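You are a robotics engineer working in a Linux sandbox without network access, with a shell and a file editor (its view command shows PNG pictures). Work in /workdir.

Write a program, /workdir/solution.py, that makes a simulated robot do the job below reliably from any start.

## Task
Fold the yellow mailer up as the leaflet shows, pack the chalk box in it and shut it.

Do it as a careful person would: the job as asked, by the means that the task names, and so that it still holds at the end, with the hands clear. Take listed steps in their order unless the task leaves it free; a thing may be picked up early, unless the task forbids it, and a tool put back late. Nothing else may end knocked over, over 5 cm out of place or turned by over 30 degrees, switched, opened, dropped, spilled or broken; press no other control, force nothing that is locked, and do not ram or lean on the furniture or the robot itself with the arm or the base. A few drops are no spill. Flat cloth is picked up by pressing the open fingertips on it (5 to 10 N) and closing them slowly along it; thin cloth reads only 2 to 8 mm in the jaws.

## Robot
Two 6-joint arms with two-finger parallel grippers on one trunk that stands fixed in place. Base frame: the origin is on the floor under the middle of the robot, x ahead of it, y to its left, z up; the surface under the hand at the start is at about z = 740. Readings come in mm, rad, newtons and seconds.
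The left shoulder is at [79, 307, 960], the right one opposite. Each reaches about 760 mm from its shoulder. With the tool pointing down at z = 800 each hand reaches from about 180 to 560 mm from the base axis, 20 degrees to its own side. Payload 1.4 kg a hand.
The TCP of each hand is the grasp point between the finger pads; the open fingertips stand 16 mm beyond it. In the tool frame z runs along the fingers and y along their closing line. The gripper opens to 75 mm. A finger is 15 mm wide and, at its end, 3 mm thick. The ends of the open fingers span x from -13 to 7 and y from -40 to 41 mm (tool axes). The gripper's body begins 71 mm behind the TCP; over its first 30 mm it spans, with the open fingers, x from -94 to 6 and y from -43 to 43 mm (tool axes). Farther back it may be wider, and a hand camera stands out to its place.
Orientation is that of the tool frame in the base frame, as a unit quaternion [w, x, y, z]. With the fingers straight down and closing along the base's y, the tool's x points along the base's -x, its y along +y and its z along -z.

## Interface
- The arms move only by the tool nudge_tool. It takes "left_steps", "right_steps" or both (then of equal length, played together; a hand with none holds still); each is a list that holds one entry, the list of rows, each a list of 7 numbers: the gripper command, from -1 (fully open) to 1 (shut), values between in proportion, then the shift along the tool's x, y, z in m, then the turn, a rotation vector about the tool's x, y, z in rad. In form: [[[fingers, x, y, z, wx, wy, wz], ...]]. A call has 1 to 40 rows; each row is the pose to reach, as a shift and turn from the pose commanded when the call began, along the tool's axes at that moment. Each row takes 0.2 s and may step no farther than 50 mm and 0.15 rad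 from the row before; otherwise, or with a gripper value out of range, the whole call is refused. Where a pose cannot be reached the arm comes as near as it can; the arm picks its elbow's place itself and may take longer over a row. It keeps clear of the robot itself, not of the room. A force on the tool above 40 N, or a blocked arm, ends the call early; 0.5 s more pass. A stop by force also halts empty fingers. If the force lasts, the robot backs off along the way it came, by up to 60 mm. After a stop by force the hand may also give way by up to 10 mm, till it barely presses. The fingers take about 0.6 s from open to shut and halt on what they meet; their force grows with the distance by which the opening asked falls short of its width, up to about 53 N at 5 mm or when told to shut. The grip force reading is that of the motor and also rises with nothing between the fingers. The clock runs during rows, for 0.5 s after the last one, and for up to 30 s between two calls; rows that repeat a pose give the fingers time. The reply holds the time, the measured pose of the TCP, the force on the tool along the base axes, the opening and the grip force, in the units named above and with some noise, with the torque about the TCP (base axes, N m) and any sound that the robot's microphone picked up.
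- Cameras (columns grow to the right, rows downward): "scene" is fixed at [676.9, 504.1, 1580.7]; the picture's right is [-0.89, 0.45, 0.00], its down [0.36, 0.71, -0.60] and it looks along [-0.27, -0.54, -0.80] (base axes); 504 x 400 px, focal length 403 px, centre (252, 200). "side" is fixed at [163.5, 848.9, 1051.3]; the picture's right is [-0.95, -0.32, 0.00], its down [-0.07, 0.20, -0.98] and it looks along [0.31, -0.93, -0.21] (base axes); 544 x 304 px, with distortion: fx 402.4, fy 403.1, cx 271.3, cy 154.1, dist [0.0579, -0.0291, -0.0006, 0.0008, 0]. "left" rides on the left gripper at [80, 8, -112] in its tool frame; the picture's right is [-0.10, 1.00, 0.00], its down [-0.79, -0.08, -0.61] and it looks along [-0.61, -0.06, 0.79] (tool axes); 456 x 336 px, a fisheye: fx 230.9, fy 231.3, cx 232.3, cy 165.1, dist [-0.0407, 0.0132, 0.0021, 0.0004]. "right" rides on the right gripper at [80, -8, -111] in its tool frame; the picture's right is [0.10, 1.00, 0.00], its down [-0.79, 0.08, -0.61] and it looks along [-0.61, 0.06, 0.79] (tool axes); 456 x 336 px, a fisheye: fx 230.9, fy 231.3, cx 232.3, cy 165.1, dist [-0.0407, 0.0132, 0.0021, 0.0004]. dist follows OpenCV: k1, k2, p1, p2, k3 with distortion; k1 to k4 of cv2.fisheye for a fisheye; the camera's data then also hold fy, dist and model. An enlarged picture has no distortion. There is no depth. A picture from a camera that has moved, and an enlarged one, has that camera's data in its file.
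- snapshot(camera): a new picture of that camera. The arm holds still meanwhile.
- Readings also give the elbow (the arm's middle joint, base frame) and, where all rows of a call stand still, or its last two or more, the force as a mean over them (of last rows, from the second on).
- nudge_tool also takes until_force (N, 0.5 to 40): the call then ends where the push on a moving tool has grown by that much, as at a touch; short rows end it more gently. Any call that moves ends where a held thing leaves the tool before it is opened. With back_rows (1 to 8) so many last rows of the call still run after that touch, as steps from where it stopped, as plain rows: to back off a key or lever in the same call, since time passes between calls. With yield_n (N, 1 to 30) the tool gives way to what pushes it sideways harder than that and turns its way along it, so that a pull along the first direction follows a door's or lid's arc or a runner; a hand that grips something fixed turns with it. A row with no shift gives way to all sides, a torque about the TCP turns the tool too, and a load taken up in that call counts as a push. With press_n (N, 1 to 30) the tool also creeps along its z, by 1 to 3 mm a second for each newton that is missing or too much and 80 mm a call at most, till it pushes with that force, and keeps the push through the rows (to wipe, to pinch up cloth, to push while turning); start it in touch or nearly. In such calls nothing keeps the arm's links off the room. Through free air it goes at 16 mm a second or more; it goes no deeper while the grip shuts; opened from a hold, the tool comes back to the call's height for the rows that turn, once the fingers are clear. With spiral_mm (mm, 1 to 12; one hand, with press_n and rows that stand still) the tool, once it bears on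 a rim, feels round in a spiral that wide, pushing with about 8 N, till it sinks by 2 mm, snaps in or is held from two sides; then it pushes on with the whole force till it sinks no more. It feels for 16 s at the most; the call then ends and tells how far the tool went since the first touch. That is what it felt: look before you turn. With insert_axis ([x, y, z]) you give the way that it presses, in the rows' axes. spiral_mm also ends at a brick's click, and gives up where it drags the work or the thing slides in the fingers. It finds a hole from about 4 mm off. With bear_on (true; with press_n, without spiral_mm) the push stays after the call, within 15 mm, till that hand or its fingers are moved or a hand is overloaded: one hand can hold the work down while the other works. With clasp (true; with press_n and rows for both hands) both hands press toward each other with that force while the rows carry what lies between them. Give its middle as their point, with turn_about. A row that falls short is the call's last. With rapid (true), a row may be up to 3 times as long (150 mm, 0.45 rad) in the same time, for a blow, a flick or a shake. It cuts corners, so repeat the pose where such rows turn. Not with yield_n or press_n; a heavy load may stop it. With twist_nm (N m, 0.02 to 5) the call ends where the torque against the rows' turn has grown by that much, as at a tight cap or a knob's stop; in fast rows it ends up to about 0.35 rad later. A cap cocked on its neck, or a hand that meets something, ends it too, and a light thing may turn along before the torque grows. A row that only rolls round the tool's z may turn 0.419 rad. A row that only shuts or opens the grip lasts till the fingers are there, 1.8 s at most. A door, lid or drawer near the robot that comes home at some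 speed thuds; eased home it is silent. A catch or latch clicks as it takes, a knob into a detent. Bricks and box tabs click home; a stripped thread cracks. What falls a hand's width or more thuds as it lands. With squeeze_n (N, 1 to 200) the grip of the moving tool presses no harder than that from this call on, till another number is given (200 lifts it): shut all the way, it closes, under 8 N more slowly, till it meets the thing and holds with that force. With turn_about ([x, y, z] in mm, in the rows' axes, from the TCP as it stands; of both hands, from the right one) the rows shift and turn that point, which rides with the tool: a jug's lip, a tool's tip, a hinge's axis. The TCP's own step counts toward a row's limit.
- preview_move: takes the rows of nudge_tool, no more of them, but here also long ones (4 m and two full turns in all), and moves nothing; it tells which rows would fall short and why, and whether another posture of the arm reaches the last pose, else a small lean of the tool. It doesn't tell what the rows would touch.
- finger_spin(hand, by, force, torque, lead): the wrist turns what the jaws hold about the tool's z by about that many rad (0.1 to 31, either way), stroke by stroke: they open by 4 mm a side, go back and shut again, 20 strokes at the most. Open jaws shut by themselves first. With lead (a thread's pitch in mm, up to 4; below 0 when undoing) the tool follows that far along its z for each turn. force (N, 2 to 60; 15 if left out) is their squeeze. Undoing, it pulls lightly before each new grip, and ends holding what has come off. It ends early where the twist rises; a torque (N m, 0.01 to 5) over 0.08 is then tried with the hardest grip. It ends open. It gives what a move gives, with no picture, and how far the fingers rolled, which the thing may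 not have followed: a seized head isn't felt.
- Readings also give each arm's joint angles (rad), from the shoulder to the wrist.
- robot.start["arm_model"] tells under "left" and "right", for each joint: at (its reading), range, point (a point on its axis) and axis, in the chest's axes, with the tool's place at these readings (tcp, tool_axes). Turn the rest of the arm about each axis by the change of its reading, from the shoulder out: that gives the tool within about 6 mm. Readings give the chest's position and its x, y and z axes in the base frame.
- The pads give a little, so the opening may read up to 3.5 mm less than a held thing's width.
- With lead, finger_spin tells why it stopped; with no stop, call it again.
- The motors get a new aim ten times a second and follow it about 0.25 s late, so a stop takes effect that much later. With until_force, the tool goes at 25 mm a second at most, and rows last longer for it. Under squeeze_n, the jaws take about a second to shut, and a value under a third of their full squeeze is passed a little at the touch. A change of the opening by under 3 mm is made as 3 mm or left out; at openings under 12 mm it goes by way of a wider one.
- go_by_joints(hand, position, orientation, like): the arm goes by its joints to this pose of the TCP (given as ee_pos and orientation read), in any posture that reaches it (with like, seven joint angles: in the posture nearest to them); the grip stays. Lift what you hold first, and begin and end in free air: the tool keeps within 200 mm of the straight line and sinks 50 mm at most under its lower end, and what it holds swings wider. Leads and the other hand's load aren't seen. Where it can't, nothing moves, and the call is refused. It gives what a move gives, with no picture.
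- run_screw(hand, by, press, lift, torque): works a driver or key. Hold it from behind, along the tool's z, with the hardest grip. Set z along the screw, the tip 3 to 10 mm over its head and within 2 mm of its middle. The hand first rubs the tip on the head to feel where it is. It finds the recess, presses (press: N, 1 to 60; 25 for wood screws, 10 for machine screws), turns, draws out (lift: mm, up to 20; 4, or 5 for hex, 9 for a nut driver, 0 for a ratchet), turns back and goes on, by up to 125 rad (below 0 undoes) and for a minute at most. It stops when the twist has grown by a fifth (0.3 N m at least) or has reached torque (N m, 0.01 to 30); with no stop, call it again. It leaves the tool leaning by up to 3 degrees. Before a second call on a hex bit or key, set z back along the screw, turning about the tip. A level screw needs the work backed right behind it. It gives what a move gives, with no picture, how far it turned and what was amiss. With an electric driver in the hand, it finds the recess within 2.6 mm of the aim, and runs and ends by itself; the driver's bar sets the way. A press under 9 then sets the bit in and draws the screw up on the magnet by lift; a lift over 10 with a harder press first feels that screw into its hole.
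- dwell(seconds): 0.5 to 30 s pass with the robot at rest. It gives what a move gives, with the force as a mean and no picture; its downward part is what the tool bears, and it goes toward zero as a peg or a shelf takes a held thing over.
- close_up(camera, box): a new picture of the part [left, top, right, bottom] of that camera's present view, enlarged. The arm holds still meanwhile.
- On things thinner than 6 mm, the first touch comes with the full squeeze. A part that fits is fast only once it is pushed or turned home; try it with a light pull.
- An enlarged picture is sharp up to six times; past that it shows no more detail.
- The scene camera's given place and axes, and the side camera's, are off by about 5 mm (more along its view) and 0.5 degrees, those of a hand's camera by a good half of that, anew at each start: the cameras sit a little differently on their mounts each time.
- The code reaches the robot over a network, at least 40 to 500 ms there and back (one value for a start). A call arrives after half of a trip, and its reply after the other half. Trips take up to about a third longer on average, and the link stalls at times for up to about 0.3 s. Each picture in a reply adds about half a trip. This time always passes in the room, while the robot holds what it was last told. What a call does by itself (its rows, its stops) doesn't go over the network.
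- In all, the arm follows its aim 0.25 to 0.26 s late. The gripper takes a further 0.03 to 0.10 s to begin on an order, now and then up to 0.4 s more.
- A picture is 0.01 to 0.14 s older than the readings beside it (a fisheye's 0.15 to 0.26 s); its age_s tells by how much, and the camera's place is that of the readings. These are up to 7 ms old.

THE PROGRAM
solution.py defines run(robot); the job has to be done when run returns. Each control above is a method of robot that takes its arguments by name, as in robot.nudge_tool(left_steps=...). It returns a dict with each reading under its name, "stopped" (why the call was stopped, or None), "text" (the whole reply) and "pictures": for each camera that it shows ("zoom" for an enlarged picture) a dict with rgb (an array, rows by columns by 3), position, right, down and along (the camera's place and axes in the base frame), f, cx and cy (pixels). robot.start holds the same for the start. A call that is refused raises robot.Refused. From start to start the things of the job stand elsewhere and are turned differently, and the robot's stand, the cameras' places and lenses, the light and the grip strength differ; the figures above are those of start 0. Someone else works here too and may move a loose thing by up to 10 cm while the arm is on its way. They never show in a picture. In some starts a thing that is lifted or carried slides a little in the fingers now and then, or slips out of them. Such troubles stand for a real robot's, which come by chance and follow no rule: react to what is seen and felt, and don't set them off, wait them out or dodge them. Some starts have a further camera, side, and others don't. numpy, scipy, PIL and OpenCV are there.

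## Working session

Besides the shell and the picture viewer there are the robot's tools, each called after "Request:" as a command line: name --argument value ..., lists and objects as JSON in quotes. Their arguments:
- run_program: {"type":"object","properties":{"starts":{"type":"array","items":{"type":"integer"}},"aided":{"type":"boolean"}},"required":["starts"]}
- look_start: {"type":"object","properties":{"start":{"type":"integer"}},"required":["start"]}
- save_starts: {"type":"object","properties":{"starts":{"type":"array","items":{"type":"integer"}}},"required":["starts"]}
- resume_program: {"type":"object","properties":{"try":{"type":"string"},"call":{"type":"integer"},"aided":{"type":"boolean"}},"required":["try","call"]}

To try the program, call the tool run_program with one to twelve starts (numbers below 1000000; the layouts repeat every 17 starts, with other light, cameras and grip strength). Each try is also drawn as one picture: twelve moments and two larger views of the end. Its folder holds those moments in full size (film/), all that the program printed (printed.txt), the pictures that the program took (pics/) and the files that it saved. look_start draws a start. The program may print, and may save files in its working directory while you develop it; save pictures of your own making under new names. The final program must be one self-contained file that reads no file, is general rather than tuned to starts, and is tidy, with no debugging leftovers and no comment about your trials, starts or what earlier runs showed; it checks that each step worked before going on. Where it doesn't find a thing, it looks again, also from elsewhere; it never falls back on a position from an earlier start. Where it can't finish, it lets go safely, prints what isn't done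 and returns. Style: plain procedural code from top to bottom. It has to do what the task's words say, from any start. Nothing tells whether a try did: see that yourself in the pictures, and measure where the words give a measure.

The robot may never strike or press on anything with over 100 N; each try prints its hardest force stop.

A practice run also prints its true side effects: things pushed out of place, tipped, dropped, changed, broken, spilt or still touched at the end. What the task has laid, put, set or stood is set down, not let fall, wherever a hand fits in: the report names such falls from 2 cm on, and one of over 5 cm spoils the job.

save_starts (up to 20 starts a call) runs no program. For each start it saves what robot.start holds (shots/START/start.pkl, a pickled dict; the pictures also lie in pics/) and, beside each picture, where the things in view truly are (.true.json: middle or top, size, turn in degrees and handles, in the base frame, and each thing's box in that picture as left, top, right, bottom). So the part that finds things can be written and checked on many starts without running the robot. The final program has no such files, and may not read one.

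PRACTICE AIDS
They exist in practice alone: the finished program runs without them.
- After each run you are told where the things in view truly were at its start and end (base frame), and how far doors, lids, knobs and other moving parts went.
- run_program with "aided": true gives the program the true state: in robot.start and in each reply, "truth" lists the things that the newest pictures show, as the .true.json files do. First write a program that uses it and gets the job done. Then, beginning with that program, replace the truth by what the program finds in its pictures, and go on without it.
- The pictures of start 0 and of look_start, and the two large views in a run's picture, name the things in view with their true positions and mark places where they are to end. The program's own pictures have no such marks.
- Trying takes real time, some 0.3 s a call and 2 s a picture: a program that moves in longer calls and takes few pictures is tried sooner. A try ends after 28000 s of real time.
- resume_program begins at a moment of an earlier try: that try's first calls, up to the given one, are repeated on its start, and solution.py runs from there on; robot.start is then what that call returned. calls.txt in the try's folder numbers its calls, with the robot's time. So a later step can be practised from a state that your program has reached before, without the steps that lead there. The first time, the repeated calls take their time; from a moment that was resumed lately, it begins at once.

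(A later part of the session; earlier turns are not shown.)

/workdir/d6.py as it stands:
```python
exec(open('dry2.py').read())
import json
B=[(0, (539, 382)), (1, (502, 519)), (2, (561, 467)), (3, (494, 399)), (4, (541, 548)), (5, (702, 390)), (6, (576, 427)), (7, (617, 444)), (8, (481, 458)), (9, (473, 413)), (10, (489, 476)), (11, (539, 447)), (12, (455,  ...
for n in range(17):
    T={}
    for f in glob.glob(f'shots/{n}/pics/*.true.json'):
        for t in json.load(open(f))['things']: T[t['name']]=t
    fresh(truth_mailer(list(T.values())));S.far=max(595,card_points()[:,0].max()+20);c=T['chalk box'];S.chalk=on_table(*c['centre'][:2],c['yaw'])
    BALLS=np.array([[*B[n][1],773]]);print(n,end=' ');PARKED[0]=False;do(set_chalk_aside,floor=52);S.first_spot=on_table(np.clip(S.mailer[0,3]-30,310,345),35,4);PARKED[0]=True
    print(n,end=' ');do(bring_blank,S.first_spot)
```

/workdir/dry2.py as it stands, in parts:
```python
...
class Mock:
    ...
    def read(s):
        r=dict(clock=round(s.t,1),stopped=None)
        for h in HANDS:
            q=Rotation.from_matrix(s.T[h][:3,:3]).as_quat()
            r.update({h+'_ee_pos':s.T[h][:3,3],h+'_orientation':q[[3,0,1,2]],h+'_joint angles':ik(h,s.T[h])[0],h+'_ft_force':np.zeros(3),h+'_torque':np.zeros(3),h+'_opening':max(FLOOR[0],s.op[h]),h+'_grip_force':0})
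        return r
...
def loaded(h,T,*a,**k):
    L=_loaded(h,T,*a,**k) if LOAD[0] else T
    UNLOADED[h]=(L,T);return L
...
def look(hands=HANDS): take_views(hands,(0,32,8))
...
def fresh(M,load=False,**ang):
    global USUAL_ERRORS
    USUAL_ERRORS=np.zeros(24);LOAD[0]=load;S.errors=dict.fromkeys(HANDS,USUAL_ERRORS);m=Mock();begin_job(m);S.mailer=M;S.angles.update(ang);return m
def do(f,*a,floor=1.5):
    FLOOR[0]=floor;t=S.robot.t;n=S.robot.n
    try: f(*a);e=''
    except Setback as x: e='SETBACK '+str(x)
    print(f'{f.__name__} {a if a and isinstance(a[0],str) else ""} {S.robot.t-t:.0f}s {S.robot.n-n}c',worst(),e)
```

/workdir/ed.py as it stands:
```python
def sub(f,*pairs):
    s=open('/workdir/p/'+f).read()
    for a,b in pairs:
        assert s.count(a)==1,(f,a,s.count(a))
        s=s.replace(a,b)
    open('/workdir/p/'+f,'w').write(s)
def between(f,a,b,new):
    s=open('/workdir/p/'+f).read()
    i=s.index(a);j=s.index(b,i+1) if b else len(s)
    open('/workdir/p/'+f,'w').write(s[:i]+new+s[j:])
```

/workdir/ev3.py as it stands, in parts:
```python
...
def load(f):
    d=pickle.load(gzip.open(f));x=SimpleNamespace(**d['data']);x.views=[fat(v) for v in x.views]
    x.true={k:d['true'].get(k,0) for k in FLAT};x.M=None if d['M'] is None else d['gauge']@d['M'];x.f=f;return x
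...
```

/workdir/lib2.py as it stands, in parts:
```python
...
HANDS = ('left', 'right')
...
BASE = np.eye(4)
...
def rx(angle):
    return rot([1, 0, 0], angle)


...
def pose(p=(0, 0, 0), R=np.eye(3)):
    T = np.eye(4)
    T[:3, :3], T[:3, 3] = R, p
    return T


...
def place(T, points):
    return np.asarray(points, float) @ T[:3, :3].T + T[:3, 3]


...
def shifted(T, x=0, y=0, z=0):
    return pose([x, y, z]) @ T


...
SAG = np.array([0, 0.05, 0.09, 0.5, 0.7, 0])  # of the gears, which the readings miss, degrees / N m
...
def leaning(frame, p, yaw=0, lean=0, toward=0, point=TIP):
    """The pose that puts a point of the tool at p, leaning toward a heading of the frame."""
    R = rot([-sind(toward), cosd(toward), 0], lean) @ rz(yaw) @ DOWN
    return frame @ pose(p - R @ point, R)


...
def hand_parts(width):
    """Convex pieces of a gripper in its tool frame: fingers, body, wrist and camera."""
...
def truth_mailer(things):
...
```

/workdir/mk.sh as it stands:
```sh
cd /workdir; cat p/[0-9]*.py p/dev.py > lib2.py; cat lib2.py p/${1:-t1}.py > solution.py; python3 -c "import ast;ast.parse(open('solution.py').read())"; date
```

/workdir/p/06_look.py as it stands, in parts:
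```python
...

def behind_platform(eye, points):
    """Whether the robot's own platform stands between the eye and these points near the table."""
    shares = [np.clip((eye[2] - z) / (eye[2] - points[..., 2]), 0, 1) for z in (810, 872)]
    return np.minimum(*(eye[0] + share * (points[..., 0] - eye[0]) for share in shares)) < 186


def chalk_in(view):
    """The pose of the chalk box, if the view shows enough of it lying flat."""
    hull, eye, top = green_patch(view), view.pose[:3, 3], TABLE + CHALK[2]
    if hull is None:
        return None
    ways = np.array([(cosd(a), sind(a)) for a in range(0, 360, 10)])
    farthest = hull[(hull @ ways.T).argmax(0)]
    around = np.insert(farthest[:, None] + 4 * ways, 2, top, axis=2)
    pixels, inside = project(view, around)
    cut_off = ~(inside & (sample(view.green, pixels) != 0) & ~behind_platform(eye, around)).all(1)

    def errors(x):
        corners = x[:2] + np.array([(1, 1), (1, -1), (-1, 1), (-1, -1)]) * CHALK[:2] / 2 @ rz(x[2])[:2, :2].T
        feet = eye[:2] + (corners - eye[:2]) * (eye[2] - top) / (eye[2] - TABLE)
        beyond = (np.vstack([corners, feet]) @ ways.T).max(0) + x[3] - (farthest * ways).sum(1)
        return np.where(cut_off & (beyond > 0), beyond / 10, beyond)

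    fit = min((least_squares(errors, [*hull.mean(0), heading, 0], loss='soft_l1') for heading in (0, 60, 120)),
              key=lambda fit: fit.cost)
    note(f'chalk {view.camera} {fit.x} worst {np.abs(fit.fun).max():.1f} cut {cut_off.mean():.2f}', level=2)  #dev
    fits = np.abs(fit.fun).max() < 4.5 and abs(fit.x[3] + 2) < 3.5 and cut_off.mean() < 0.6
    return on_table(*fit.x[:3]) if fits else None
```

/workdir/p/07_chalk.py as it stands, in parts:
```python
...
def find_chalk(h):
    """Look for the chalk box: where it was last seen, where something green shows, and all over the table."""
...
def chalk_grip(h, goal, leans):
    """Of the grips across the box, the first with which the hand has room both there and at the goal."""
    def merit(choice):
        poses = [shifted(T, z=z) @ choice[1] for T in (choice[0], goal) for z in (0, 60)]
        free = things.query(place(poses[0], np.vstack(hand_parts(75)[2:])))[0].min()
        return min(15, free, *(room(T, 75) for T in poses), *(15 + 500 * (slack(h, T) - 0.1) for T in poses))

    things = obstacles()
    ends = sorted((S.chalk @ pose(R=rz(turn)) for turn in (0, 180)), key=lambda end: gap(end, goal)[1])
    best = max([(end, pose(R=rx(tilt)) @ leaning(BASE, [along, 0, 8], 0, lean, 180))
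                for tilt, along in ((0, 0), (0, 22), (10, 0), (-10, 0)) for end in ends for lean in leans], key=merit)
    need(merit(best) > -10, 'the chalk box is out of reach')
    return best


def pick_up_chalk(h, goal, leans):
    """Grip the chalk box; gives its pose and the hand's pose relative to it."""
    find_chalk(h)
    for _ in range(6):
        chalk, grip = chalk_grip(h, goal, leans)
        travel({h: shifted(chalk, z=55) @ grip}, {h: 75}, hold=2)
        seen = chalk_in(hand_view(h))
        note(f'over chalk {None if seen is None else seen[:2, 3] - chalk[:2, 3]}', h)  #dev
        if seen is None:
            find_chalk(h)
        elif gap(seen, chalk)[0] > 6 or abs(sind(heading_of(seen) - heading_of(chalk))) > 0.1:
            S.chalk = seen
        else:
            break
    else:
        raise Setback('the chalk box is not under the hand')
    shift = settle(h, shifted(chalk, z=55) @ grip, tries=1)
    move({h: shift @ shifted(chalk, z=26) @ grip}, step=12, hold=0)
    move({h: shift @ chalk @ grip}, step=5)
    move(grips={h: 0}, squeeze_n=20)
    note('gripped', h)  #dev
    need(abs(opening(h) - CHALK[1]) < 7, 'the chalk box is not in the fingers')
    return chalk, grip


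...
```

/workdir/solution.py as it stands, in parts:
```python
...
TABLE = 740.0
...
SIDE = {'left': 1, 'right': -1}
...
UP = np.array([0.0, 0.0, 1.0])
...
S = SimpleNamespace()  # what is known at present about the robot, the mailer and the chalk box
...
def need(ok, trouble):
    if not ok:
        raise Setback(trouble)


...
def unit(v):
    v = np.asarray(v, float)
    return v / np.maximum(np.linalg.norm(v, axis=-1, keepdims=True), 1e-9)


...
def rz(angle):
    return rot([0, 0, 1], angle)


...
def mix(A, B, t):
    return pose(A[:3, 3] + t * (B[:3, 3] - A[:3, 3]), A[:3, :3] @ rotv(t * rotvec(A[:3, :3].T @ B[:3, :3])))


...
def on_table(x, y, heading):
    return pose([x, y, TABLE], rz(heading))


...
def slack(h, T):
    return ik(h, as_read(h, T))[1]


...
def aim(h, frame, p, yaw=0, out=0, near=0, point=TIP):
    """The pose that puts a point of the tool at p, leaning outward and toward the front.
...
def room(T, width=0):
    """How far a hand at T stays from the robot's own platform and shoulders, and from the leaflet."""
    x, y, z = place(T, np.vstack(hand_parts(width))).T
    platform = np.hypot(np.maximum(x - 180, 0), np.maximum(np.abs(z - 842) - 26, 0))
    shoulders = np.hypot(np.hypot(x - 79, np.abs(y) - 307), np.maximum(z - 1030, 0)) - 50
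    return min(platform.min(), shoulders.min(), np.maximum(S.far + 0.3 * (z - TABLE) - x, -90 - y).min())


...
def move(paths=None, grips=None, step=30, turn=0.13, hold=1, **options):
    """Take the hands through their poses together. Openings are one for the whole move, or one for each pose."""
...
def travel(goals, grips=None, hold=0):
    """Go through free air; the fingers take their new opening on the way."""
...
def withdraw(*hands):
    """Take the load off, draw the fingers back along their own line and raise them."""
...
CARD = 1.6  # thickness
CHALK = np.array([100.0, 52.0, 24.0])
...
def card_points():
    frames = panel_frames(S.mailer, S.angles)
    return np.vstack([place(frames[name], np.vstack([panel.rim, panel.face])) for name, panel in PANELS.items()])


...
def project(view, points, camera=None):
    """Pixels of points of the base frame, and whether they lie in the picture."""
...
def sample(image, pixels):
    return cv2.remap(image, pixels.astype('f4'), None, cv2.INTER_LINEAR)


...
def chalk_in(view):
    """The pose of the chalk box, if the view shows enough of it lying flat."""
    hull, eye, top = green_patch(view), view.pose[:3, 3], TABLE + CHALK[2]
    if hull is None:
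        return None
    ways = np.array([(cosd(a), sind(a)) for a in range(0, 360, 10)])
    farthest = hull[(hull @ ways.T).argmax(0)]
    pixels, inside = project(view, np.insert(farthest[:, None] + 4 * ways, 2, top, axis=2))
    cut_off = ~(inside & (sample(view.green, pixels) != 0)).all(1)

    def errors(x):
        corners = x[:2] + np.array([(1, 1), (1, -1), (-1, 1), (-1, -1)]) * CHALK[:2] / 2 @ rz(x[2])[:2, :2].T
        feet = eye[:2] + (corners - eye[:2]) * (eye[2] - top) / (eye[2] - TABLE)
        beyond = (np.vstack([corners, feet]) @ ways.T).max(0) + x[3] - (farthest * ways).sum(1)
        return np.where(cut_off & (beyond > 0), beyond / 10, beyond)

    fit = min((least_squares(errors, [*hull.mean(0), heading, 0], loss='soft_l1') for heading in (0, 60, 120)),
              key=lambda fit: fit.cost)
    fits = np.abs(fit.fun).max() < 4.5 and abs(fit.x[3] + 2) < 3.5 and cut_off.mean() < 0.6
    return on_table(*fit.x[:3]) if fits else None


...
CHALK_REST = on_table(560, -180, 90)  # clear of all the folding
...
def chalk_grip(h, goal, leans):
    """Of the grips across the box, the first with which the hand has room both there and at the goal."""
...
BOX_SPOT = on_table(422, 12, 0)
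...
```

```bash
cd /workdir; python - <<'E'
from ed import *
sub('06_look.py',
('''def behind_platform(eye, points):
    """Whether the robot's own platform stands between the eye and these points near the table."""
    shares = [np.clip((eye[2] - z) / (eye[2] - points[..., 2]), 0, 1) for z in (810, 872)]
    return np.minimum(*(eye[0] + share * (points[..., 0] - eye[0]) for share in shares)) < 186


def chalk_in(view):''','''def chalk_in(view):'''),
('''    around = np.insert(farthest[:, None] + 4 * ways, 2, top, axis=2)
    pixels, inside = project(view, around)
    cut_off = ~(inside & (sample(view.green, pixels) != 0) & ~behind_platform(eye, around)).all(1)
''','''    pixels, inside = project(view, np.insert(farthest[:, None] + 4 * ways, 2, top, axis=2))
    cut_off = ~(inside & (sample(view.green, pixels) != 0)).all(1)
    nearest = hull[:, 0].min()
    if np.interp(868, [top, eye[2]], [nearest, eye[0]]) < 175:  # the robot's platform may hide the near part
        cut_off |= farthest[:, 0] < nearest + 7
'''))
E
sh mk.sh; cp sol_071.py solution.py; python e1.py
cat > e2.py <<'E'
exec(open('dry2.py').read())
import json
T={}
for f in glob.glob(f'shots/9/pics/*.true.json'):
    for t in json.load(open(f))['things']: T[t['name']]=t
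for n in range(17):
    for f in glob.glob(f'shots/{n}/pics/*scene.true.json'):
        for t in json.load(open(f))['things']:
            if t['name']=='chalk box': print(n,t['centre'],t['yaw'],end=' | ')
print()
for x,y,a in [(228,-198,-25),(222,-200,0),(222,-200,45),(215,-200,90),(222,-200,-60),(235,-280,-25),(235,-280,30),(235,-280,90),(225,-130,0),(225,-130,70),(300,-330,0),(300,-330,90)]:
    fresh(truth_mailer(list(T.values())));S.far=595;S.chalk=on_table(x,y,a)
    try:
        c,g=chalk_grip('right',CHALK_REST,(15,30,45,0,-15,-28));P=c@g
        print((x,y,a),'room',round(room(P,75)),'slack',round(slack('right',P),2),'z',P[:3,2].round(2),'x',P[:3,0].round(2),end=' ')
    except Setback as e: print((x,y,a),e,end=' ')
    do(set_chalk_aside,floor=52)
E
python e2.py
```

```text
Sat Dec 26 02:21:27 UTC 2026
   chalk right [ 294.2 -177.2  152.6   -0.7] worst 2.0 cut 0.28
35 [ 238.4 -181.1  969.3] [ 337.6 -163.2  876.5] (array([ 294.2, -177.2]), 153)
   chalk right [ 222.8 -199.9  -26.1   -0.8] worst 1.7 cut 0.50
38 [ 242.5 -127.2  936.2] [ 302.9 -171.3  823.1] (array([ 222.8, -199.9]), -26)
   chalk right [ 235.8 -225.5   58.1   -6.7] worst 5.9 cut 0.69
41 [ 129.9 -157.6  913. ] [ 224.2 -192.6  823.6] None
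158.5064286724798
   chalk right [ 216.6 -203.7  -26.3   -1.3] worst 2.6 cut 0.31
43 [ 135.5 -134.4  993.6] [ 232.8 -116.   901. ] (array([ 216.6, -203.7]), -26)
   chalk right [ 216.7 -203.9  -26.2   -1.3] worst 2.9 cut 0.39
45 [ 137.7 -133.7  993.4] [ 234.9 -115.2  900.7] (array([ 216.7, -203.9]), -26)
   chalk right [ 217.6 -199.5  -27.4   -0.8] worst 1.7 cut 0.25
53 [ 149.5 -195.1  966.4] [ 247.4 -177.3  872.6] (array([ 217.6, -199.5]), -27)
   chalk right [ 226.1 -202.2  155.5   -5.1] worst 12.9 cut 0.50
55 [ 127.4 -156.1  914.3] [ 221.1 -192.9  825.2] None
   chalk right [ 216.3 -203.5  153.1   -1.2] worst 2.3 cut 0.42
58 [ 133.2 -137.1  991.2] [ 230.2 -118.6  898.3] (array([ 216.3, -203.5]), 153)
   chalk right [ 216.9 -203.9  153.6   -1.4] worst 2.6 cut 0.36
60 [ 138.2 -134.6  991. ] [ 235.  -116.1  897.9] (array([ 216.9, -203.9]), 154)
0 [449.0, -312.0, 752.0] -96.0 | 1 [259.0, -53.0, 752.0] 126.0 | 2 [375.0, -218.0, 752.0] -179.0 | 3 [404.0, -200.0, 752.0] 35.0 | 4 [338.0, -98.0, 752.0] 33.0 | 5 [515.0, -186.0, 752.0] 64.0 | 6 [444.0, -188.0, 752.0] 1.0 | 7 [578.0, -76.0, 752.0] -13.0 | 8 [415.0, -145.0, 752.0] -44.0 | 9 [305.0, -177.0, 752.0] -25.0 | 10 [484.0, -80.0, 752.0] -121.0 | 11 [355.0, -111.0, 752.0] 172.0 | 12 [387.0, -152.0, 752.0] 139.0 | 13 [292.0, -92.0, 753.0] 59.0 | 14 [644.0, -101.0, 752.0] 151.0 | 15 [242.0, -260.0, 752.0] 35.0 | 16 [399.0, -85.0, 753.0] -126.0 | 
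(228, -198, -25) room 0 slack 0.34 z [ 0.2 -0.1 -1. ] x [-0.9  0.4 -0.3] set_chalk_aside  18s 9c r:body=0@pick_up_chalk:1098 r:far=13@set_chalk_aside:1116 
(222, -200, 0) room 0 slack 0.29 z [ 0.3 -0.  -1. ] x [-1.  -0.  -0.3] set_chalk_aside  17s 9c r:body=0@pick_up_chalk:1099 r:far=13@set_chalk_aside:1115 
(222, -200, 45) room 0 slack 0.36 z [ 0.2  0.2 -1. ] x [-0.7 -0.7 -0.3] set_chalk_aside  17s 9c r:body=0@pick_up_chalk:1098 r:far=9@set_chalk_aside:1115 
(215, -200, 90) room 0 slack 0.3 z [ 0.   0.3 -1. ] x [-0.  -1.  -0.3] set_chalk_aside  18s 9c r:body=0@pick_up_chalk:1086T r:far=13@set_chalk_aside:1115 
(222, -200, -60) room 0 slack 0.37 z [-0.1  0.2 -1. ] x [ 0.5 -0.8 -0.3] set_chalk_aside  19s 9c r:body=0@pick_up_chalk:1086T r:far=13@set_chalk_aside:1116 
(235, -280, -25) room 0 slack 0.24 z [ 0.2 -0.1 -1. ] x [-0.9  0.4 -0.3] set_chalk_aside  18s 9c r:body=0@pick_up_chalk:1099 r:far=13@set_chalk_aside:1116 
(235, -280, 30) room 5 slack 0.69 z [-0.1 -0.3 -0.9] x [-0.9 -0.4  0.2] set_chalk_aside  18s 9c r:far=7@set_chalk_aside:1115 
(235, -280, 90) room 6 slack 0.49 z [-0.2  0.  -1. ] x [0. 1. 0.] set_chalk_aside  10s 5c r:body=9@pick_up_chalk:1098 SETBACK the right hand cannot reach its place
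(225, -130, 0) room 0 slack 0.49 z [ 0.3 -0.  -1. ] x [-1.  -0.  -0.3] set_chalk_aside  18s 9c r:body=0@pick_up_chalk:1099 r:far=13@set_chalk_aside:1115 
(225, -130, 70) room 0 slack 0.47 z [ 0.1  0.2 -1. ] x [-0.3 -0.9 -0.3] set_chalk_aside  20s 9c r:body=0@pick_up_chalk:1098 r:far=13@set_chalk_aside:1115 
(300, -330, 0) room 16 slack 0.76 z [ 0.  -0.2 -1. ] x [-1.  0.  0.] set_chalk_aside  17s 9c  
(300, -330, 90) room 56 slack 0.11 z [ 0.   0.5 -0.9] x [-0.  -0.9 -0.5] set_chalk_aside  20s 9c  
```

```bash
cd /workdir; cat > e3.py <<'E'
exec(open('dry2.py').read())
import json
T={}
for f in glob.glob(f'shots/9/pics/*.true.json'):
    for t in json.load(open(f))['things']: T[t['name']]=t
fresh(truth_mailer(list(T.values())));S.far=595
S.errors=dict.fromkeys(HANDS,np.r_[0, 0, 0, 1.5, 0, 0, np.zeros(6), SAG, 7, 0, -2, 0, -0.6, 0])
def sroom(T,w=75):
    x,y,z=place(T,np.vstack(hand_parts(w))).T
    a,b=x-180,np.abs(z-842)-26
    return np.where((a<0)&(b<0),np.maximum(a,b),np.hypot(np.maximum(a,0),np.maximum(b,0))).min()
for x,y,a in [(228,-198,-25),(222,-200,45),(215,-200,90),(235,-280,-25),(215,-60,0),(200,-260,35)]:
    print(x,y,a);out=[]
    for turn in (0,180):
        c=on_table(x,y,a+turn)
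        for tilt in (0,10,-10,20,-20):
          for along in (0,22,-22,32,-32):
            for lean in (15,30,45,0,-8,-15,-28,-40):
                g=pose(R=rx(tilt))@leaning(BASE,[along,0,8],0,lean,180)
                P=[shifted(c,z=z)@g for z in (0,55)]
                r=min(sroom(p) for p in P);s=min(slack('right',p) for p in P)
                out.append((round(min(r,15+500*(s-.1))),turn,tilt,along,lean,round(r),round(s,2)))
    out.sort(reverse=True)
    print(out[:5]);print([o for o in out if o[2]==0 and abs(o[3])<25][:4])
E
python e3.py; grep -n "short by" runs/0[5-7]*/log.txt | head -20
```

```text
228 -198 -25
[(57, 0, -20, 32, -28, 57, np.float64(0.36)), (57, 0, -20, 32, -40, 57, np.float64(0.22)), (56, 0, 10, 32, -40, 56, np.float64(0.45)), (56, 0, -10, 32, -40, 56, np.float64(0.32)), (55, 0, 0, 32, -40, 55, np.float64(0.39))]
[(46, 0, 0, 22, -40, 46, np.float64(0.42)), (41, 0, 0, 22, -28, 41, np.float64(0.59)), (27, 0, 0, 0, -28, 27, np.float64(0.64)), (27, 0, 0, 0, -40, 27, np.float64(0.48))]
222 -200 45
[(36, 0, 20, 32, -40, 36, np.float64(0.15)), (35, 0, 20, 32, -15, 35, np.float64(0.56)), (35, 0, 20, 32, -28, 35, np.float64(0.34)), (34, 0, 10, 32, -40, 34, np.float64(0.19)), (34, 0, -10, 32, -40, 34, np.float64(0.23))]
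[(26, 0, 0, 22, -28, 26, np.float64(0.45)), (26, 0, 0, 22, -40, 26, np.float64(0.25)), (20, 0, 0, 22, -15, 20, np.float64(0.67)), (12, 0, 0, 0, -28, 12, np.float64(0.5))]
215 -200 90
[(-1, 180, -20, 32, 15, -1, np.float64(0.18)), (-1, 180, -20, 32, 0, -1, np.float64(0.38)), (-1, 180, -20, 22, 15, -1, np.float64(0.14)), (-1, 180, -20, 22, 0, -1, np.float64(0.34)), (-1, 180, -20, 0, 0, -1, np.float64(0.25))]
[(-23, 180, 0, 22, -15, -23, np.float64(0.2)), (-23, 180, 0, 0, -15, -23, np.float64(0.19)), (-23, 180, 0, -22, -15, -23, np.float64(0.19)), (-23, 0, 0, 22, -15, -23, np.float64(0.71))]
235 -280 -25
[(64, 0, -20, 32, -28, 64, np.float64(0.37)), (64, 0, -20, 32, -40, 64, np.float64(0.2)), (63, 0, 10, 32, -40, 63, np.float64(0.34)), (63, 0, -10, 32, -40, 63, np.float64(0.27)), (62, 0, 0, 32, -40, 62, np.float64(0.31))]
[(53, 0, 0, 22, -40, 53, np.float64(0.34)), (46, 0, 0, 22, -28, 46, np.float64(0.52)), (34, 0, 0, 0, -40, 34, np.float64(0.4)), (33, 0, 0, 0, -28, 33, np.float64(0.57))]
215 -60 0
[(62, 0, 20, 32, -40, 62, np.float64(0.36)), (62, 0, 10, 32, -40, 62, np.float64(0.28)), (57, 0, 0, 32, -40, 62, np.float64(0.18)), (52, 0, 20, 22, -40, 52, np.float64(0.39)), (52, 0, 10, 22, -40, 52, np.float64(0.32))]
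[(52, 0, 0, 22, -40, 52, np.float64(0.22)), (39, 0, 0, 22, -28, 39, np.float64(0.43)), (31, 0, 0, 0, -40, 31, np.float64(0.29)), (30, 0, 0, 0, -28, 30, np.float64(0.48))]
200 -260 35
[(23, 0, -10, 32, -40, 23, np.float64(0.36)), (22, 0, 20, 32, -40, 22, np.float64(0.28)), (21, 0, 20, 32, -28, 21, np.float64(0.45)), (20, 0, 20, 32, -15, 20, np.float64(0.62)), (20, 0, 10, 32, -40, 20, np.float64(0.33))]
[(13, 0, 0, 22, -28, 13, np.float64(0.55)), (13, 0, 0, 22, -40, 13, np.float64(0.38)), (11, 0, 0, 22, -15, 11, np.float64(0.68)), (3, 0, 0, 22, -8, 3, np.float64(0.56))]
runs/059_start16/log.txt:5:KEY left hand out of reach, approached as far as the arm can  4: the arm would meet the robot's body; short by 2.0 mm and 0.14 rad)
runs/060_start1/log.txt:108:KEY left hand out of reach, approached as far as the arm can 4: the arm would meet the robot's body; short by 9.0 mm and 0.035 rad)
runs/060_start5/log.txt:33:KEY right hand out of reach, approached as far as the arm can oint 4 at its end (1 is at the shoulder); short by 8.0 mm and 0.0 rad)
runs/060_start5/log.txt:42:KEY right hand out of reach, approached as far as the arm can int 4 at its end (1 is at the shoulder); short by 13.0 mm and 0.0 rad)
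runs/061_start0/log.txt:96:KEY right hand out of reach, approached as far as the arm can : the arm would meet the robot's body; short by 19.0 mm and 0.052 rad)
runs/061_start0/log.txt:114:KEY right hand out of reach, approached as far as the arm can 4: the arm would meet the robot's body; short by 4.0 mm and 0.017 rad)
runs/061_start0/log.txt:138:KEY left hand out of reach, approached as far as the arm can nt 6 at its end (1 is at the shoulder); short by 2.0 mm and 0.052 rad)
runs/061_start0/log.txt:139:KEY left hand out of reach, approached as far as the arm can nt 6 at its end (1 is at the shoulder); short by 7.0 mm and 0.017 rad)
runs/061_start0/log.txt:143:KEY left hand out of reach, approached as far as the arm can int 6 at its end (1 is at the shoulder); short by 3.0 mm and 0.07 rad)
runs/061_start0/log.txt:144:KEY left hand out of reach, approached as far as the arm can nt 6 at its end (1 is at the shoulder); short by 7.0 mm and 0.035 rad)
runs/061_start0/log.txt:148:KEY left hand out of reach, approached as far as the arm can int 6 at its end (1 is at the shoulder); short by 3.0 mm and 0.07 rad)
runs/061_start0/log.txt:149:KEY left hand out of reach, approached as far as the arm can nt 6 at its end (1 is at the shoulder); short by 7.0 mm and 0.035 rad)
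runs/062_start7/log.txt:7:KEY right hand row 13 (row 13: the arm would meet the robot's body; short by 6.0 mm and 0.0 rad)
runs/067_start21/log.txt:114:KEY right hand row 14 (row 14: the arm would meet the robot's body; short by 10.0 mm and 0.035 rad)
runs/067_start21/log.txt:125:KEY right hand row 14 (row 14: the arm would meet the robot's body; short by 9.0 mm and 0.035 rad)
runs/067_start21/log.txt:162:KEY right hand row 22 (row 22: joint 6 at its end (1 is at the shoulder); short by 12.0 mm and 0.087 rad)
runs/067_start21/log.txt:188:KEY right hand row 17 (row 17: the arm would meet the robot's body; short by 8.0 mm and 0.0 rad)
runs/067_start21/log.txt:195:KEY right hand row 16 (row 16: the arm would meet the robot's body; short by 3.0 mm and 0.0 rad)
runs/067_start21/log.txt:204:KEY right hand row 16 (row 16: the arm would meet the robot's body; short by 4.0 mm and 0.0 rad)
runs/067_start21/log.txt:211:KEY right hand row 16 (row 16: the arm would meet the robot's body; short by 3.0 mm and 0.0 rad)
```

```bash
cd /workdir; cat p/08_blank.py; grep -n "room(" p/[0-9]*.py; grep -n "def pack_chalk" -B22 -A45 p/10_lid.py; grep -n "def viewpoint" -A28 p/05_calib.py
```

```text
# ---------------------------------------------------------------- moving the mailer

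WALLS_SPOT = on_table(364, 40, 90)  # with the lid to the left, each hand faces one of the long walls
BOX_SPOT = on_table(422, 12, 0)
SIDES_SPOT = on_table(426, 12, 0)  # far enough from the robot's body for a hand to bear down hard
LID_SPOT = on_table(400, 0, 0)


def stands_at(spot, distance=22, turn=7):
    shift, angle = gap(S.mailer, spot)
    return shift < distance and np.degrees(angle) < turn


def lies_flat(point):
    """Whether the card lies flat on the table all round this point of the blank."""
    ring = point[:2] + 11 * np.array([(cosd(a), sind(a)) for a in range(0, 360, 45)])
    flat = [name for name in PANELS if S.angles.get(name, 0) < 8]
    return np.any([on_panel(name, ring + shift) for name in flat for shift in ((1, 1), (-1, -1))], 0).all()


def drag_poses(path):
    """For each hand, its poses on a point far out on its side of the blank, as the blank goes along the path."""
    def merit(h, poses):
        return min(20, *(min(room(T), 150 * slack(h, T)) for T in poses[::4] + [shifted(poses[0], z=70)]))

    across, choices = path[len(path) // 2][1, :3], []
    for middle in (0, 40, 80):
        poses = {}
        for h in HANDS:
            spots = [[middle, 0, CARD] + SIDE[h] * far * across for far in range(150, 40, -5)]
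            spot = next(filter(lies_flat, spots), spots[-1])
            poses[h] = max(([aim(h, BASE, place(T, spot) * [1, SIDE[h], 1], 0, out, near) for T in path]
                            for out, near in ((10, 0), (10, -12), (24, 14), (36, 24))), key=lambda way: merit(h, way))
        choices.append(poses)
    return max(choices, key=lambda poses: min(merit(h, poses[h]) for h in HANDS))


def drag_blank(goal):
    """Drag the blank over the table with a light push of both hands' fingertips."""
    poses = drag_poses([mix(S.mailer, goal, t / 8) for t in range(9)])
    travel({h: shifted(poses[h][0], z=70) for h in HANDS}, dict.fromkeys(HANDS, 0))
    move({h: shifted(poses[h][0], z=10) for h in HANDS}, hold=0)
    move({h: loaded(h, poses[h][0], -7 * UP) for h in HANDS}, step=8)
    move({h: [loaded(h, T, 3.5 * unit(T[:3, 3] - before[:3, 3]) - 7 * UP) for before, T in zip(path, path[1:])]
          for h, path in poses.items()}, step=14)
    S.mailer = goal
    withdraw(*HANDS)
    look()


def bring_blank(spot):
    for _ in range(5):
        if stands_at(spot):
            return
        drag_blank(mix(S.mailer, spot, 1 / (int(np.degrees(gap(S.mailer, spot)[1]) / 52) + 1)))
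    raise Setback('the blank does not slide to its place')


def carry_box(goal):
    """Turn the mailer by its upright front wall, and then slide it."""
    def choice(h, yaw, share):
        """The hand's poses for going this share of the way, after how well they suit the arm."""
        end = mix(S.mailer, goal, share)
        way = [mix(S.mailer, pose(S.mailer[:3, 3], end[:3, :3]), t / 8) for t in range(9)] + [end]
        path = [aim(h, mailer, [-56, 40, 26], yaw) for mailer in way]
        merit = min(15, *(min(room(shifted(T, z=z)), 100 * slack(h, T)) for T in path[::3] for z in (0, 55)))
        return merit, h, path, end

    choices = [choice(h, yaw, share) for share in (1, 0.5) for yaw in (-90, 90) for h in HANDS]
    _, h, path, end = max(choices, key=lambda choice: choice[0])
    park(OTHER[h])
    travel({h: shifted(path[0], z=55)}, {h: 34})
    move({h: path[0]}, step=15)
    move(grips={h: 0}, hold=2)
    need(0.6 < opening(h) < 5, 'the front wall is not in the fingers')
    move({h: path[1:]}, step=15)
    settle(h, path[-1], tries=1)
    S.mailer = end
    move(grips={h: 34}, hold=2)
    withdraw(h)
    look()


def bring_box(spot, distance=15, turn=6):
    for _ in range(4):
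        if stands_at(spot, distance, turn):
            return
        carry_box(spot)
    raise Setback('the mailer does not slide to its place')


# ---------------------------------------------------------------- raising an edge off the table

def nip(h, hinge, reach, angle, yaw, roll, down, squeeze, stiffness):
    """Raise a panel that lies flat: one finger pins the card inside the crease, the other squeezes the free
    edge, and the hand rolls about the first. The frame hinge sits on the crease, with x pointing inward."""
    pinning = -np.sign(yaw)

    def hand_at(z, lean):
        return leaning(hinge, [inside, 0, z], yaw, lean, 0, fingertip(pinning * half))

    def pressing(lean, force, share):
        T, turned = hand_at(CARD, lean), max(lean, 0)
        return loaded(h, shift @ T, hinge[:3, :3] @ [force * turned / 130, 0, -force],
                      place(T, fingertip(pinning * half * share)), hinge[:3, 1] * stiffness * turned)

    half, inside = 37, 68.5 - reach * cosd(angle)
    over = hand_at(10 + 52 * sind(angle), 0)
    travel({h: hand_at(80, 0)}, {h: 74})
    move({h: over})
    shift = settle(h, over, fingertip(pinning * half), (1, 1, 0))
    move({h: pressing(-1.2, 0, 0)}, step=5)
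    move({h: pressing(-1.2, 8, 0)}, step=5)
    move(grips={h: 68}, hold=2)
    half, inside = half - 3, inside - 3
    move({h: pressing(-1.2, down, 0.1)}, step=10)
    move(grips={h: 0}, squeeze_n=squeeze)
    note('nip shut', h, frame=hinge)  #dev
    half, inside = opening(h) / 2, inside - half + opening(h) / 2
    holds = half > 24
    for start, end in ((-1.2, 0.6 * roll), (0.6 * roll, roll)):
        if holds:
            move({h: [pressing(lean, down, 1) for lean in steps(start, end, 4)]}, turn=0.149, hold=0)
            holds = opening(h) > 2 * half - 15
            note('nip roll', h, frame=hinge)  #dev
    if holds:
        wait(3)
    if opening(h) > max(40, 2 * half - 15):
        move({h: [pressing(roll / 2, down, 1), pressing(roll / 2, 0, 1)]}, hold=0)
    else:
        move({h: shifted(hand(h), z=3)}, hold=0)
    move({h: shifted(hand(h), z=8)}, {h: 74}, hold=2, squeeze_n=200)
    move({h: shifted(hand(h), z=70)}, hold=0)


def raise_edge(h, name, spot, hinge, reach, yaw, roll=33, down=26, squeeze=9.3, stiffness=0.006):
    """Bend a panel up just so far that a finger gets under it; after a slip, with another squeeze."""
    if rise_of(name) < 12:
        bring_blank(spot)
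        park(OTHER[h])
        S.bending = [name]
        squeeze *= (1, 0.87, 1.1)[S.setbacks % 3]
        nip(h, S.mailer @ hinge, reach, rise_of(name), yaw, roll, down, squeeze, stiffness)
        S.angles[name] = 18
        look()
    need(rise_of(name) >= 12, f'the edge of the {name} panel has not come up')


def raise_side_edge(h):
    hinge = pose([15, 152.6 * SIDE[h], 0], rz(-90 * SIDE[h]))
    raise_edge(h, h + ' inner', S.first_spot, hinge, 48.6, 90 * SIDE[h], roll=42, down=23, squeeze=10, stiffness=0.0018)


def raise_front_edge():
    raise_edge('left', 'front', WALLS_SPOT, pose([-56, 40, 0]), 51.2, -90)


def raise_flap_edge():
    raise_edge('left', 'flap', WALLS_SPOT, pose([217.6, 0, 0], rz(180)), 45.9, 90, roll=30)


p/02_arm.py:185:def room(T, width=0):
p/02_arm.py:202:    return min(room(T, width), points[:, 2].min() - TABLE, things.query(points)[0].min())
p/07_chalk.py:29:        return min(15, free, *(room(T, 75) for T in poses), *(15 + 500 * (slack(h, T) - 0.1) for T in poses))
p/08_blank.py:24:        return min(20, *(min(room(T), 150 * slack(h, T)) for T in poses[::4] + [shifted(poses[0], z=70)]))
p/08_blank.py:66:        merit = min(15, *(min(room(shifted(T, z=z)), 100 * slack(h, T)) for T in path[::3] for z in (0, 55)))
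1-# ---------------------------------------------------------------- packing
2-
3-def chalk_is_packed():
4-    """Whether the last look showed enough green inside the walls."""
5-    inside = place(S.mailer, np.mgrid[-44:45:4, -76:77:4, 20:21].T[0])
6-    shares = [(sample(view.green, project(view, inside)[0]) > 0).mean() for view in S.views]
7-    note(f'green {np.round(100 * np.array(shares))}')  #dev
8-    return np.median(shares) > 0.1
9-
10-
11:def pack_chalk(h='right'):
12-    if chalk_is_packed():
13-        return
14-    bring_box(BOX_SPOT, 25, 8)
15-    park(OTHER[h])
16-    goal = S.mailer @ pose([0, -16, CARD], rz(90))
17-    chalk, grip = pick_up_chalk(h, goal, (32, 40))
18-
19-    def over_floor(z, along=0, ahead=0):
20-        """Tilted a little, so that the hand stays off the lid."""
21-        return goal @ pose([along, ahead, z]) @ about(np.array([0, 26, 0]), rx(-13)) @ grip
22-
23-    along, ahead, _ = place(inv(goal), chalk[:3, 3])
24-    lane = min(along, -174)
25-    move({h: [shifted(chalk, z=16) @ grip, over_floor(14, lane, ahead), over_floor(14, lane, 14)]}, carrying=True)
26-    need(abs(opening(h) - CHALK[1]) < 7, 'the chalk box slipped')
27-    S.chalk = goal @ pose([lane, 14, 0])
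28-    move({h: [over_floor(66, -150, 14), over_floor(66, 0, 8), over_floor(30, 0, 2)]}, carrying=True, hold=0)
29-    move({h: over_floor(2)}, step=6, carrying=True)
30-    peek('set', h)  #dev
31-    move(grips={h: 61}, hold=2, squeeze_n=200)
32-    move({h: [over_floor(30, -8, 2), over_floor(90, -30, 8)]}, hold=0)
33-    S.chalk = goal
34-    look()
35-    need(chalk_is_packed(), 'the chalk box is not in the mailer')
36-
37-
38-# ---------------------------------------------------------------- the lid's wings
39-
40-def sideways(lean):
41-    """Tool axes, in the lid's frame, for fingers that come from the left and close across the card."""
42-    return np.array([[-sind(lean), cosd(lean), 0], [0, 0, -1], [-cosd(lean), -sind(lean), 0]]).T
43-
44-
45-def wing_grip(h, angle, back=0):
46-    frame = frame_of(h + ' wing', **{h + ' wing': angle})
47-    return mirrored(h, frame, pose([170, 110, CARD / 2], sideways(68)) @ pose([0, 0, -16 - back]))
48-
49-
50-def crease_wings():
51-    """Pinch both wings and turn one after the other, while the other one holds the lid."""
52-    if min(S.angles[h + ' wing'] for h in HANDS) < 45:
53-        bring_box(LID_SPOT, 12, 5)
54-        now = {h: S.angles[h + ' wing'] for h in HANDS}
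55-        travel({h: wing_grip(h, now[h], 60) for h in HANDS}, dict.fromkeys(HANDS, 40))
56-        S.bending = ['lid', 'left wing', 'right wing']
7:def viewpoint(h, target, lean, middle, distances, things):
8-    """A pose, turned as asked and on its own side of middle, from which the hand's camera sees the target."""
9-    R = aim(h, BASE, np.zeros(3), *lean)[:3, :3]
10-    for distance in distances:
11-        for ahead, aside in ((22, 0), (22, 18), (35, 0), (10, 0), (35, 18), (10, 18), (22, 32), (35, 32), (10, 32)):
12-            for way in (1, -1):
13-                sight = R @ ry(-ahead) @ rx(way * aside) @ UP
14-                T = pose(target - distance * sight - R @ [80, 8 * SIDE[h], -112], R)
15-                x, y, z = place(T, np.vstack(hand_parts(0))).T
16-                if (z.min() > TABLE + 85 and x.min() > 110 and ((y - middle) * SIDE[h]).min() > 40
17-                        and clearance(T, things) > 40 and slack(h, T) > 0.15):
18-                    return T
19-    return None
20-
21-
22-def sight_blank(view, mailer, reaches):
23-    """The pose of a view's camera relative to the flat blank, with the weights that it deserves."""
24-    frames, x = panel_frames(mailer, FLAT), np.zeros(6)
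25-
26-    def camera(x):
27-        return view.pose @ pose(x[:3], rotv(x[3:] / 200))
28-
29-    def errors(x):
30-        return np.r_[soften(edge_errors(view, frames, edges, camera(x)), max(0.7, reach / 5)), x / 12]
31-
32-    for reach in reaches:
33-        edges = find_edges(view, frames, reach, camera(x))
34-        fit = least_squares(errors, x, max_nfev=8, x_scale=3.0)
35-        x = fit.x
```

```bash
cd /workdir; git status 2>/dev/null | head -3; python - <<'E'
from ed import *
sub('06_look.py',
('''    nearest = hull[:, 0].min()
    if np.interp(868, [top, eye[2]], [nearest, eye[0]]) < 175:  # the robot's platform may hide the near part
        cut_off |= farthest[:, 0] < nearest + 7
''',''))
sub('07_chalk.py',
('''    need(merit(best) > -10, 'the chalk box is out of reach')
    return best
''','''    note(f'grip merit {merit(best):.0f}')  #dev
    need(merit(best) > -10, 'the chalk box is out of reach')
    return best
'''))
E
sh mk.sh; cp sol_071.py solution.py
cat > e4.py <<'E'
exec(open('dry2.py').read())
import json
def note(s,*a,**k):
    if 'merit' in s: print(s[11:],end=' ')
U=np.r_[0, 0, 0, 1.5, 0, 0, np.zeros(6), SAG, 7, 0, -2, 0, -0.6, 0]
def mer(*a):
    try: chalk_grip(*a)
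    except Setback: pass
for n in range(17):
    T={}
    for f in glob.glob(f'shots/{n}/pics/*.true.json'):
        for t in json.load(open(f))['things']: T[t['name']]=t
    fresh(truth_mailer(list(T.values())));S.far=max(595,card_points()[:,0].max()+20);c=T['chalk box'];S.errors=dict.fromkeys(HANDS,U)
    print(n,c['centre'][:2],c['yaw'],end=' : ')
    for dx,dy in ((0,0),(-80,0),(80,0),(0,-80),(-60,-60),(60,-60)):
        S.chalk=on_table(c['centre'][0]+dx,c['centre'][1]+dy,c['yaw']);mer('right',CHALK_REST,(15,30,45,0,-15,-28))
    print()
ang={'front':90,'back':90}
for h in HANDS: ang.update({h+' outer':90,h+' top':91,h+' inner':89,h+' front ear':90,h+' back ear':90})
for M in (BOX_SPOT,on_table(410,0,-6),on_table(440,25,6)):
    fresh(M,**ang);S.errors=dict.fromkeys(HANDS,U)
    for dx,dy,a in ((0,0,0),(-8,5,5),(8,-5,-5),(-80,0,0),(80,0,0),(0,-80,0),(0,60,0),(-60,-60,20),(60,-60,-20)):
        S.chalk=on_table(560+dx,-180+dy,90+a);mer('right',S.mailer @ pose([0, -16, CARD], rz(90)),(32,40))
    print()
E
python e4.py
```

```text
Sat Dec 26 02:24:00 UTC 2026
0 [449.0, -312.0] -96.0 : 15 15 15 15 15 15 
1 [259.0, -53.0] 126.0 : 15 0 15 13 0 15 
2 [375.0, -218.0] -179.0 : 15 15 15 15 15 15 
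3 [404.0, -200.0] 35.0 : 15 13 15 15 15 15 
4 [338.0, -98.0] 33.0 : 15 14 15 15 15 15 
5 [515.0, -186.0] 64.0 : 15 15 15 15 15 15 
6 [444.0, -188.0] 1.0 : 15 15 15 15 15 15 
7 [578.0, -76.0] -13.0 : 15 15 -34 15 15 1 
8 [415.0, -145.0] -44.0 : 15 15 15 15 15 15 
9 [305.0, -177.0] -25.0 : 15 3 15 15 3 15 
10 [484.0, -80.0] -121.0 : 15 15 15 15 15 15 
11 [355.0, -111.0] 172.0 : 15 15 15 15 15 15 
12 [387.0, -152.0] 139.0 : 15 15 15 15 15 15 
13 [292.0, -92.0] 59.0 : 15 0 15 15 0 15 
14 [644.0, -101.0] 151.0 : 15 15 -620 15 15 -543 
15 [242.0, -260.0] 35.0 : 0 -24 13 0 -4 10 
16 [399.0, -85.0] -126.0 : 15 15 15 15 15 15 
15 15 15 15 15 15 10 15 15 
15 15 15 15 15 15 15 15 15 
15 15 15 15 15 15 10 15 15 
```

```bash
cd /workdir; python - <<'E'
from ed import *
sub('07_chalk.py',
('''    """Of the grips across the box, the first with which the hand has room both there and at the goal."""''',
'''    """Of the grips across the box, the first with which the hand has room both there and at the goal, if any."""'''),
('''    need(merit(best) > -10, 'the chalk box is out of reach')
    return best
''','''    return best if merit(best) > 5 else None


def drag_chalk(h):
    """Drag the box a little toward open table, with the fingertips on its top."""
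    def merit(T):
        return min(25, *(min(room(P), 150 * slack(h, P)) for P in (T, shifted(T, z=50), pose(way) @ T)))

    way = 80 * unit([430, 230 * SIDE[h], TABLE] - S.chalk[:3, 3])
    top = place(S.chalk, CHALK[2] * UP) + way / 9
    T = max((aim(h, BASE, top * [1, SIDE[h], 1], 0, out, near)
             for out, near in ((0, 0), (0, -15), (0, -30), (15, 15), (20, 30), (25, 45), (25, 58))), key=merit)
    need(merit(T) > 0, 'the chalk box is out of reach')
    travel({h: shifted(T, z=50)}, {h: 0})
    move({h: shifted(T, z=10)}, hold=0)
    move({h: loaded(h, T, -7 * UP)}, step=8)
    move({h: loaded(h, pose(way) @ T, 3.5 * unit(way) - 7 * UP)}, step=14)
    S.chalk = pose(way) @ S.chalk
    withdraw(h)
    look([h])
    find_chalk(h)
'''),
('''    for _ in range(6):
        chalk, grip = chalk_grip(h, goal, leans)
        travel(''','''    for _ in range(7):
        choice = chalk_grip(h, goal, leans)
        if choice is None:
            drag_chalk(h)
            continue
        chalk, grip = choice
        travel('''))
E
sh mk.sh; cp sol_071.py solution.py
cat > e5.py <<'E'
exec(open('dry2.py').read())
import json
def note(s,*a,**k):
    if 'merit' in s: print(s[11:],end=' ')
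for n,ps in ((9,[(228,-198,-25),(222,-200,0),(222,-200,45),(215,-200,90),(200,-200,90),(222,-200,-60),(235,-280,-25),(235,-280,90),(225,-130,70)]),(15,[(242,-260,35),(190,-300,35),(162,-260,35)]),(1,[(185,-53,126),(200,-110,126)]),(14,[(690,-101,151),(700,-160,151),(724,-101,151)]),(7,[(658,-76,-13),(640,-136,-13)])):
    T={}
    for f in glob.glob(f'shots/{n}/pics/*.true.json'):
        for t in json.load(open(f))['things']: T[t['name']]=t
    for p in ps:
        fresh(truth_mailer(list(T.values())));S.far=max(595,card_points()[:,0].max()+20);S.chalk=on_table(*p)
        print(n,p,end=' ');do(set_chalk_aside,floor=52)
E
python e5.py
```

```text
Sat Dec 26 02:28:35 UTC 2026
9 (228, -198, -25) 3 15 set_chalk_aside  30s 16c  
9 (222, -200, 0) 3 15 set_chalk_aside  28s 16c  
9 (222, -200, 45) 0 14 set_chalk_aside  28s 16c  
9 (215, -200, 90) 0 15 set_chalk_aside  30s 16c  
9 (200, -200, 90) 0 15 set_chalk_aside  31s 16c  
9 (222, -200, -60) 3 15 set_chalk_aside  31s 16c  
9 (235, -280, -25) 3 15 set_chalk_aside  30s 16c  
9 (235, -280, 90) 6 set_chalk_aside  10s 5c r:body=9@pick_up_chalk:1119 SETBACK the right hand cannot reach its place
9 (225, -130, 70) 0 15 set_chalk_aside  31s 16c  
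15 (242, -260, 35) 0 13 set_chalk_aside  29s 16c  
15 (190, -300, 35) -13 0 15 set_chalk_aside  41s 23c r:body=14@drag_chalk:1088T 
15 (162, -260, 35) -24 set_chalk_aside  1s 1c  SETBACK the chalk box is out of reach
1 (185, -53, 126) 0 7 set_chalk_aside  31s 16c r:body=8@drag_chalk:1088T 
1 (200, -110, 126) 0 14 set_chalk_aside  33s 16c r:spare=10@pick_up_chalk:1107T 
14 (690, -101, 151) -564 15 set_chalk_aside  32s 16c  
14 (700, -160, 151) -564 15 set_chalk_aside  32s 16c  
14 (724, -101, 151) -643 15 set_chalk_aside  32s 16c r:far=18@drag_chalk:1090 
7 (658, -76, -13) -34 set_chalk_aside  3s 1c  SETBACK the chalk box is out of reach
7 (640, -136, -13) -1 15 set_chalk_aside  31s 16c  
```

```bash
cd /workdir; python - <<'E'
from ed import *
sub('07_chalk.py',
('''        poses = [shifted(T, z=z) @ choice[1] for T in (choice[0], goal) for z in (0, 60)]''',
'''        poses = [shifted(mix(choice[0], goal, t), z=z) @ choice[1] for t in (0, 0.5, 1) for z in (0, 60)]'''),
('''the first with which the hand has room both there and at the goal, if any."""''','''the first with which the hand has room from there to the goal, if any."""'''))
E
sh mk.sh; cp sol_071.py solution.py; python e5.py; python e4.py; python d6.py 2>&1 | grep chalk_aside
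```

```text
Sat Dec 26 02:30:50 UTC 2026
9 (228, -198, -25) 3 15 set_chalk_aside  30s 16c  
9 (222, -200, 0) 3 15 set_chalk_aside  28s 16c  
9 (222, -200, 45) 0 14 set_chalk_aside  28s 16c  
9 (215, -200, 90) 0 15 set_chalk_aside  30s 16c  
9 (200, -200, 90) 0 15 set_chalk_aside  31s 16c  
9 (222, -200, -60) 3 15 set_chalk_aside  31s 16c  
9 (235, -280, -25) 3 15 set_chalk_aside  30s 16c  
9 (235, -280, 90) 0 15 set_chalk_aside  32s 16c  
9 (225, -130, 70) 0 15 set_chalk_aside  31s 16c  
15 (242, -260, 35) 0 13 set_chalk_aside  29s 16c  
15 (190, -300, 35) -13 0 15 set_chalk_aside  41s 23c r:body=14@drag_chalk:1088T 
15 (162, -260, 35) -24 set_chalk_aside  1s 1c  SETBACK the chalk box is out of reach
1 (185, -53, 126) 0 7 set_chalk_aside  31s 16c r:body=8@drag_chalk:1088T 
1 (200, -110, 126) 0 14 set_chalk_aside  33s 16c r:spare=10@pick_up_chalk:1107T 
14 (690, -101, 151) -564 15 set_chalk_aside  32s 16c  
14 (700, -160, 151) -564 15 set_chalk_aside  32s 16c  
14 (724, -101, 151) -643 15 set_chalk_aside  32s 16c r:far=18@drag_chalk:1090 
7 (658, -76, -13) -34 set_chalk_aside  3s 1c  SETBACK the chalk box is out of reach
7 (640, -136, -13) -1 15 set_chalk_aside  31s 16c  
0 [449.0, -312.0] -96.0 : 15 15 15 15 15 15 
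1 [259.0, -53.0] 126.0 : 15 0 15 13 0 15 
2 [375.0, -218.0] -179.0 : 15 15 15 15 15 15 
3 [404.0, -200.0] 35.0 : 15 13 15 15 15 15 
4 [338.0, -98.0] 33.0 : 15 14 15 15 15 15 
5 [515.0, -186.0] 64.0 : 15 15 15 15 15 15 
6 [444.0, -188.0] 1.0 : 15 15 15 15 15 15 
7 [578.0, -76.0] -13.0 : 15 15 -34 15 15 1 
8 [415.0, -145.0] -44.0 : 15 15 15 15 15 15 
9 [305.0, -177.0] -25.0 : 15 3 15 15 3 15 
10 [484.0, -80.0] -121.0 : 15 15 15 15 15 15 
11 [355.0, -111.0] 172.0 : 15 15 15 15 15 15 
12 [387.0, -152.0] 139.0 : 15 15 15 15 15 15 
13 [292.0, -92.0] 59.0 : 15 0 15 15 0 15 
14 [644.0, -101.0] 151.0 : 15 15 -620 15 15 -543 
15 [242.0, -260.0] 35.0 : 0 -24 13 0 -4 10 
16 [399.0, -85.0] -126.0 : 15 15 15 15 15 15 
15 15 15 15 15 15 10 15 15 
15 15 15 15 15 15 15 15 15 
15 15 15 15 15 15 10 15 15 
Still running in the background as job /tmp/bash_jobs.1000/5ab5bffb912f (pid 14158).
```

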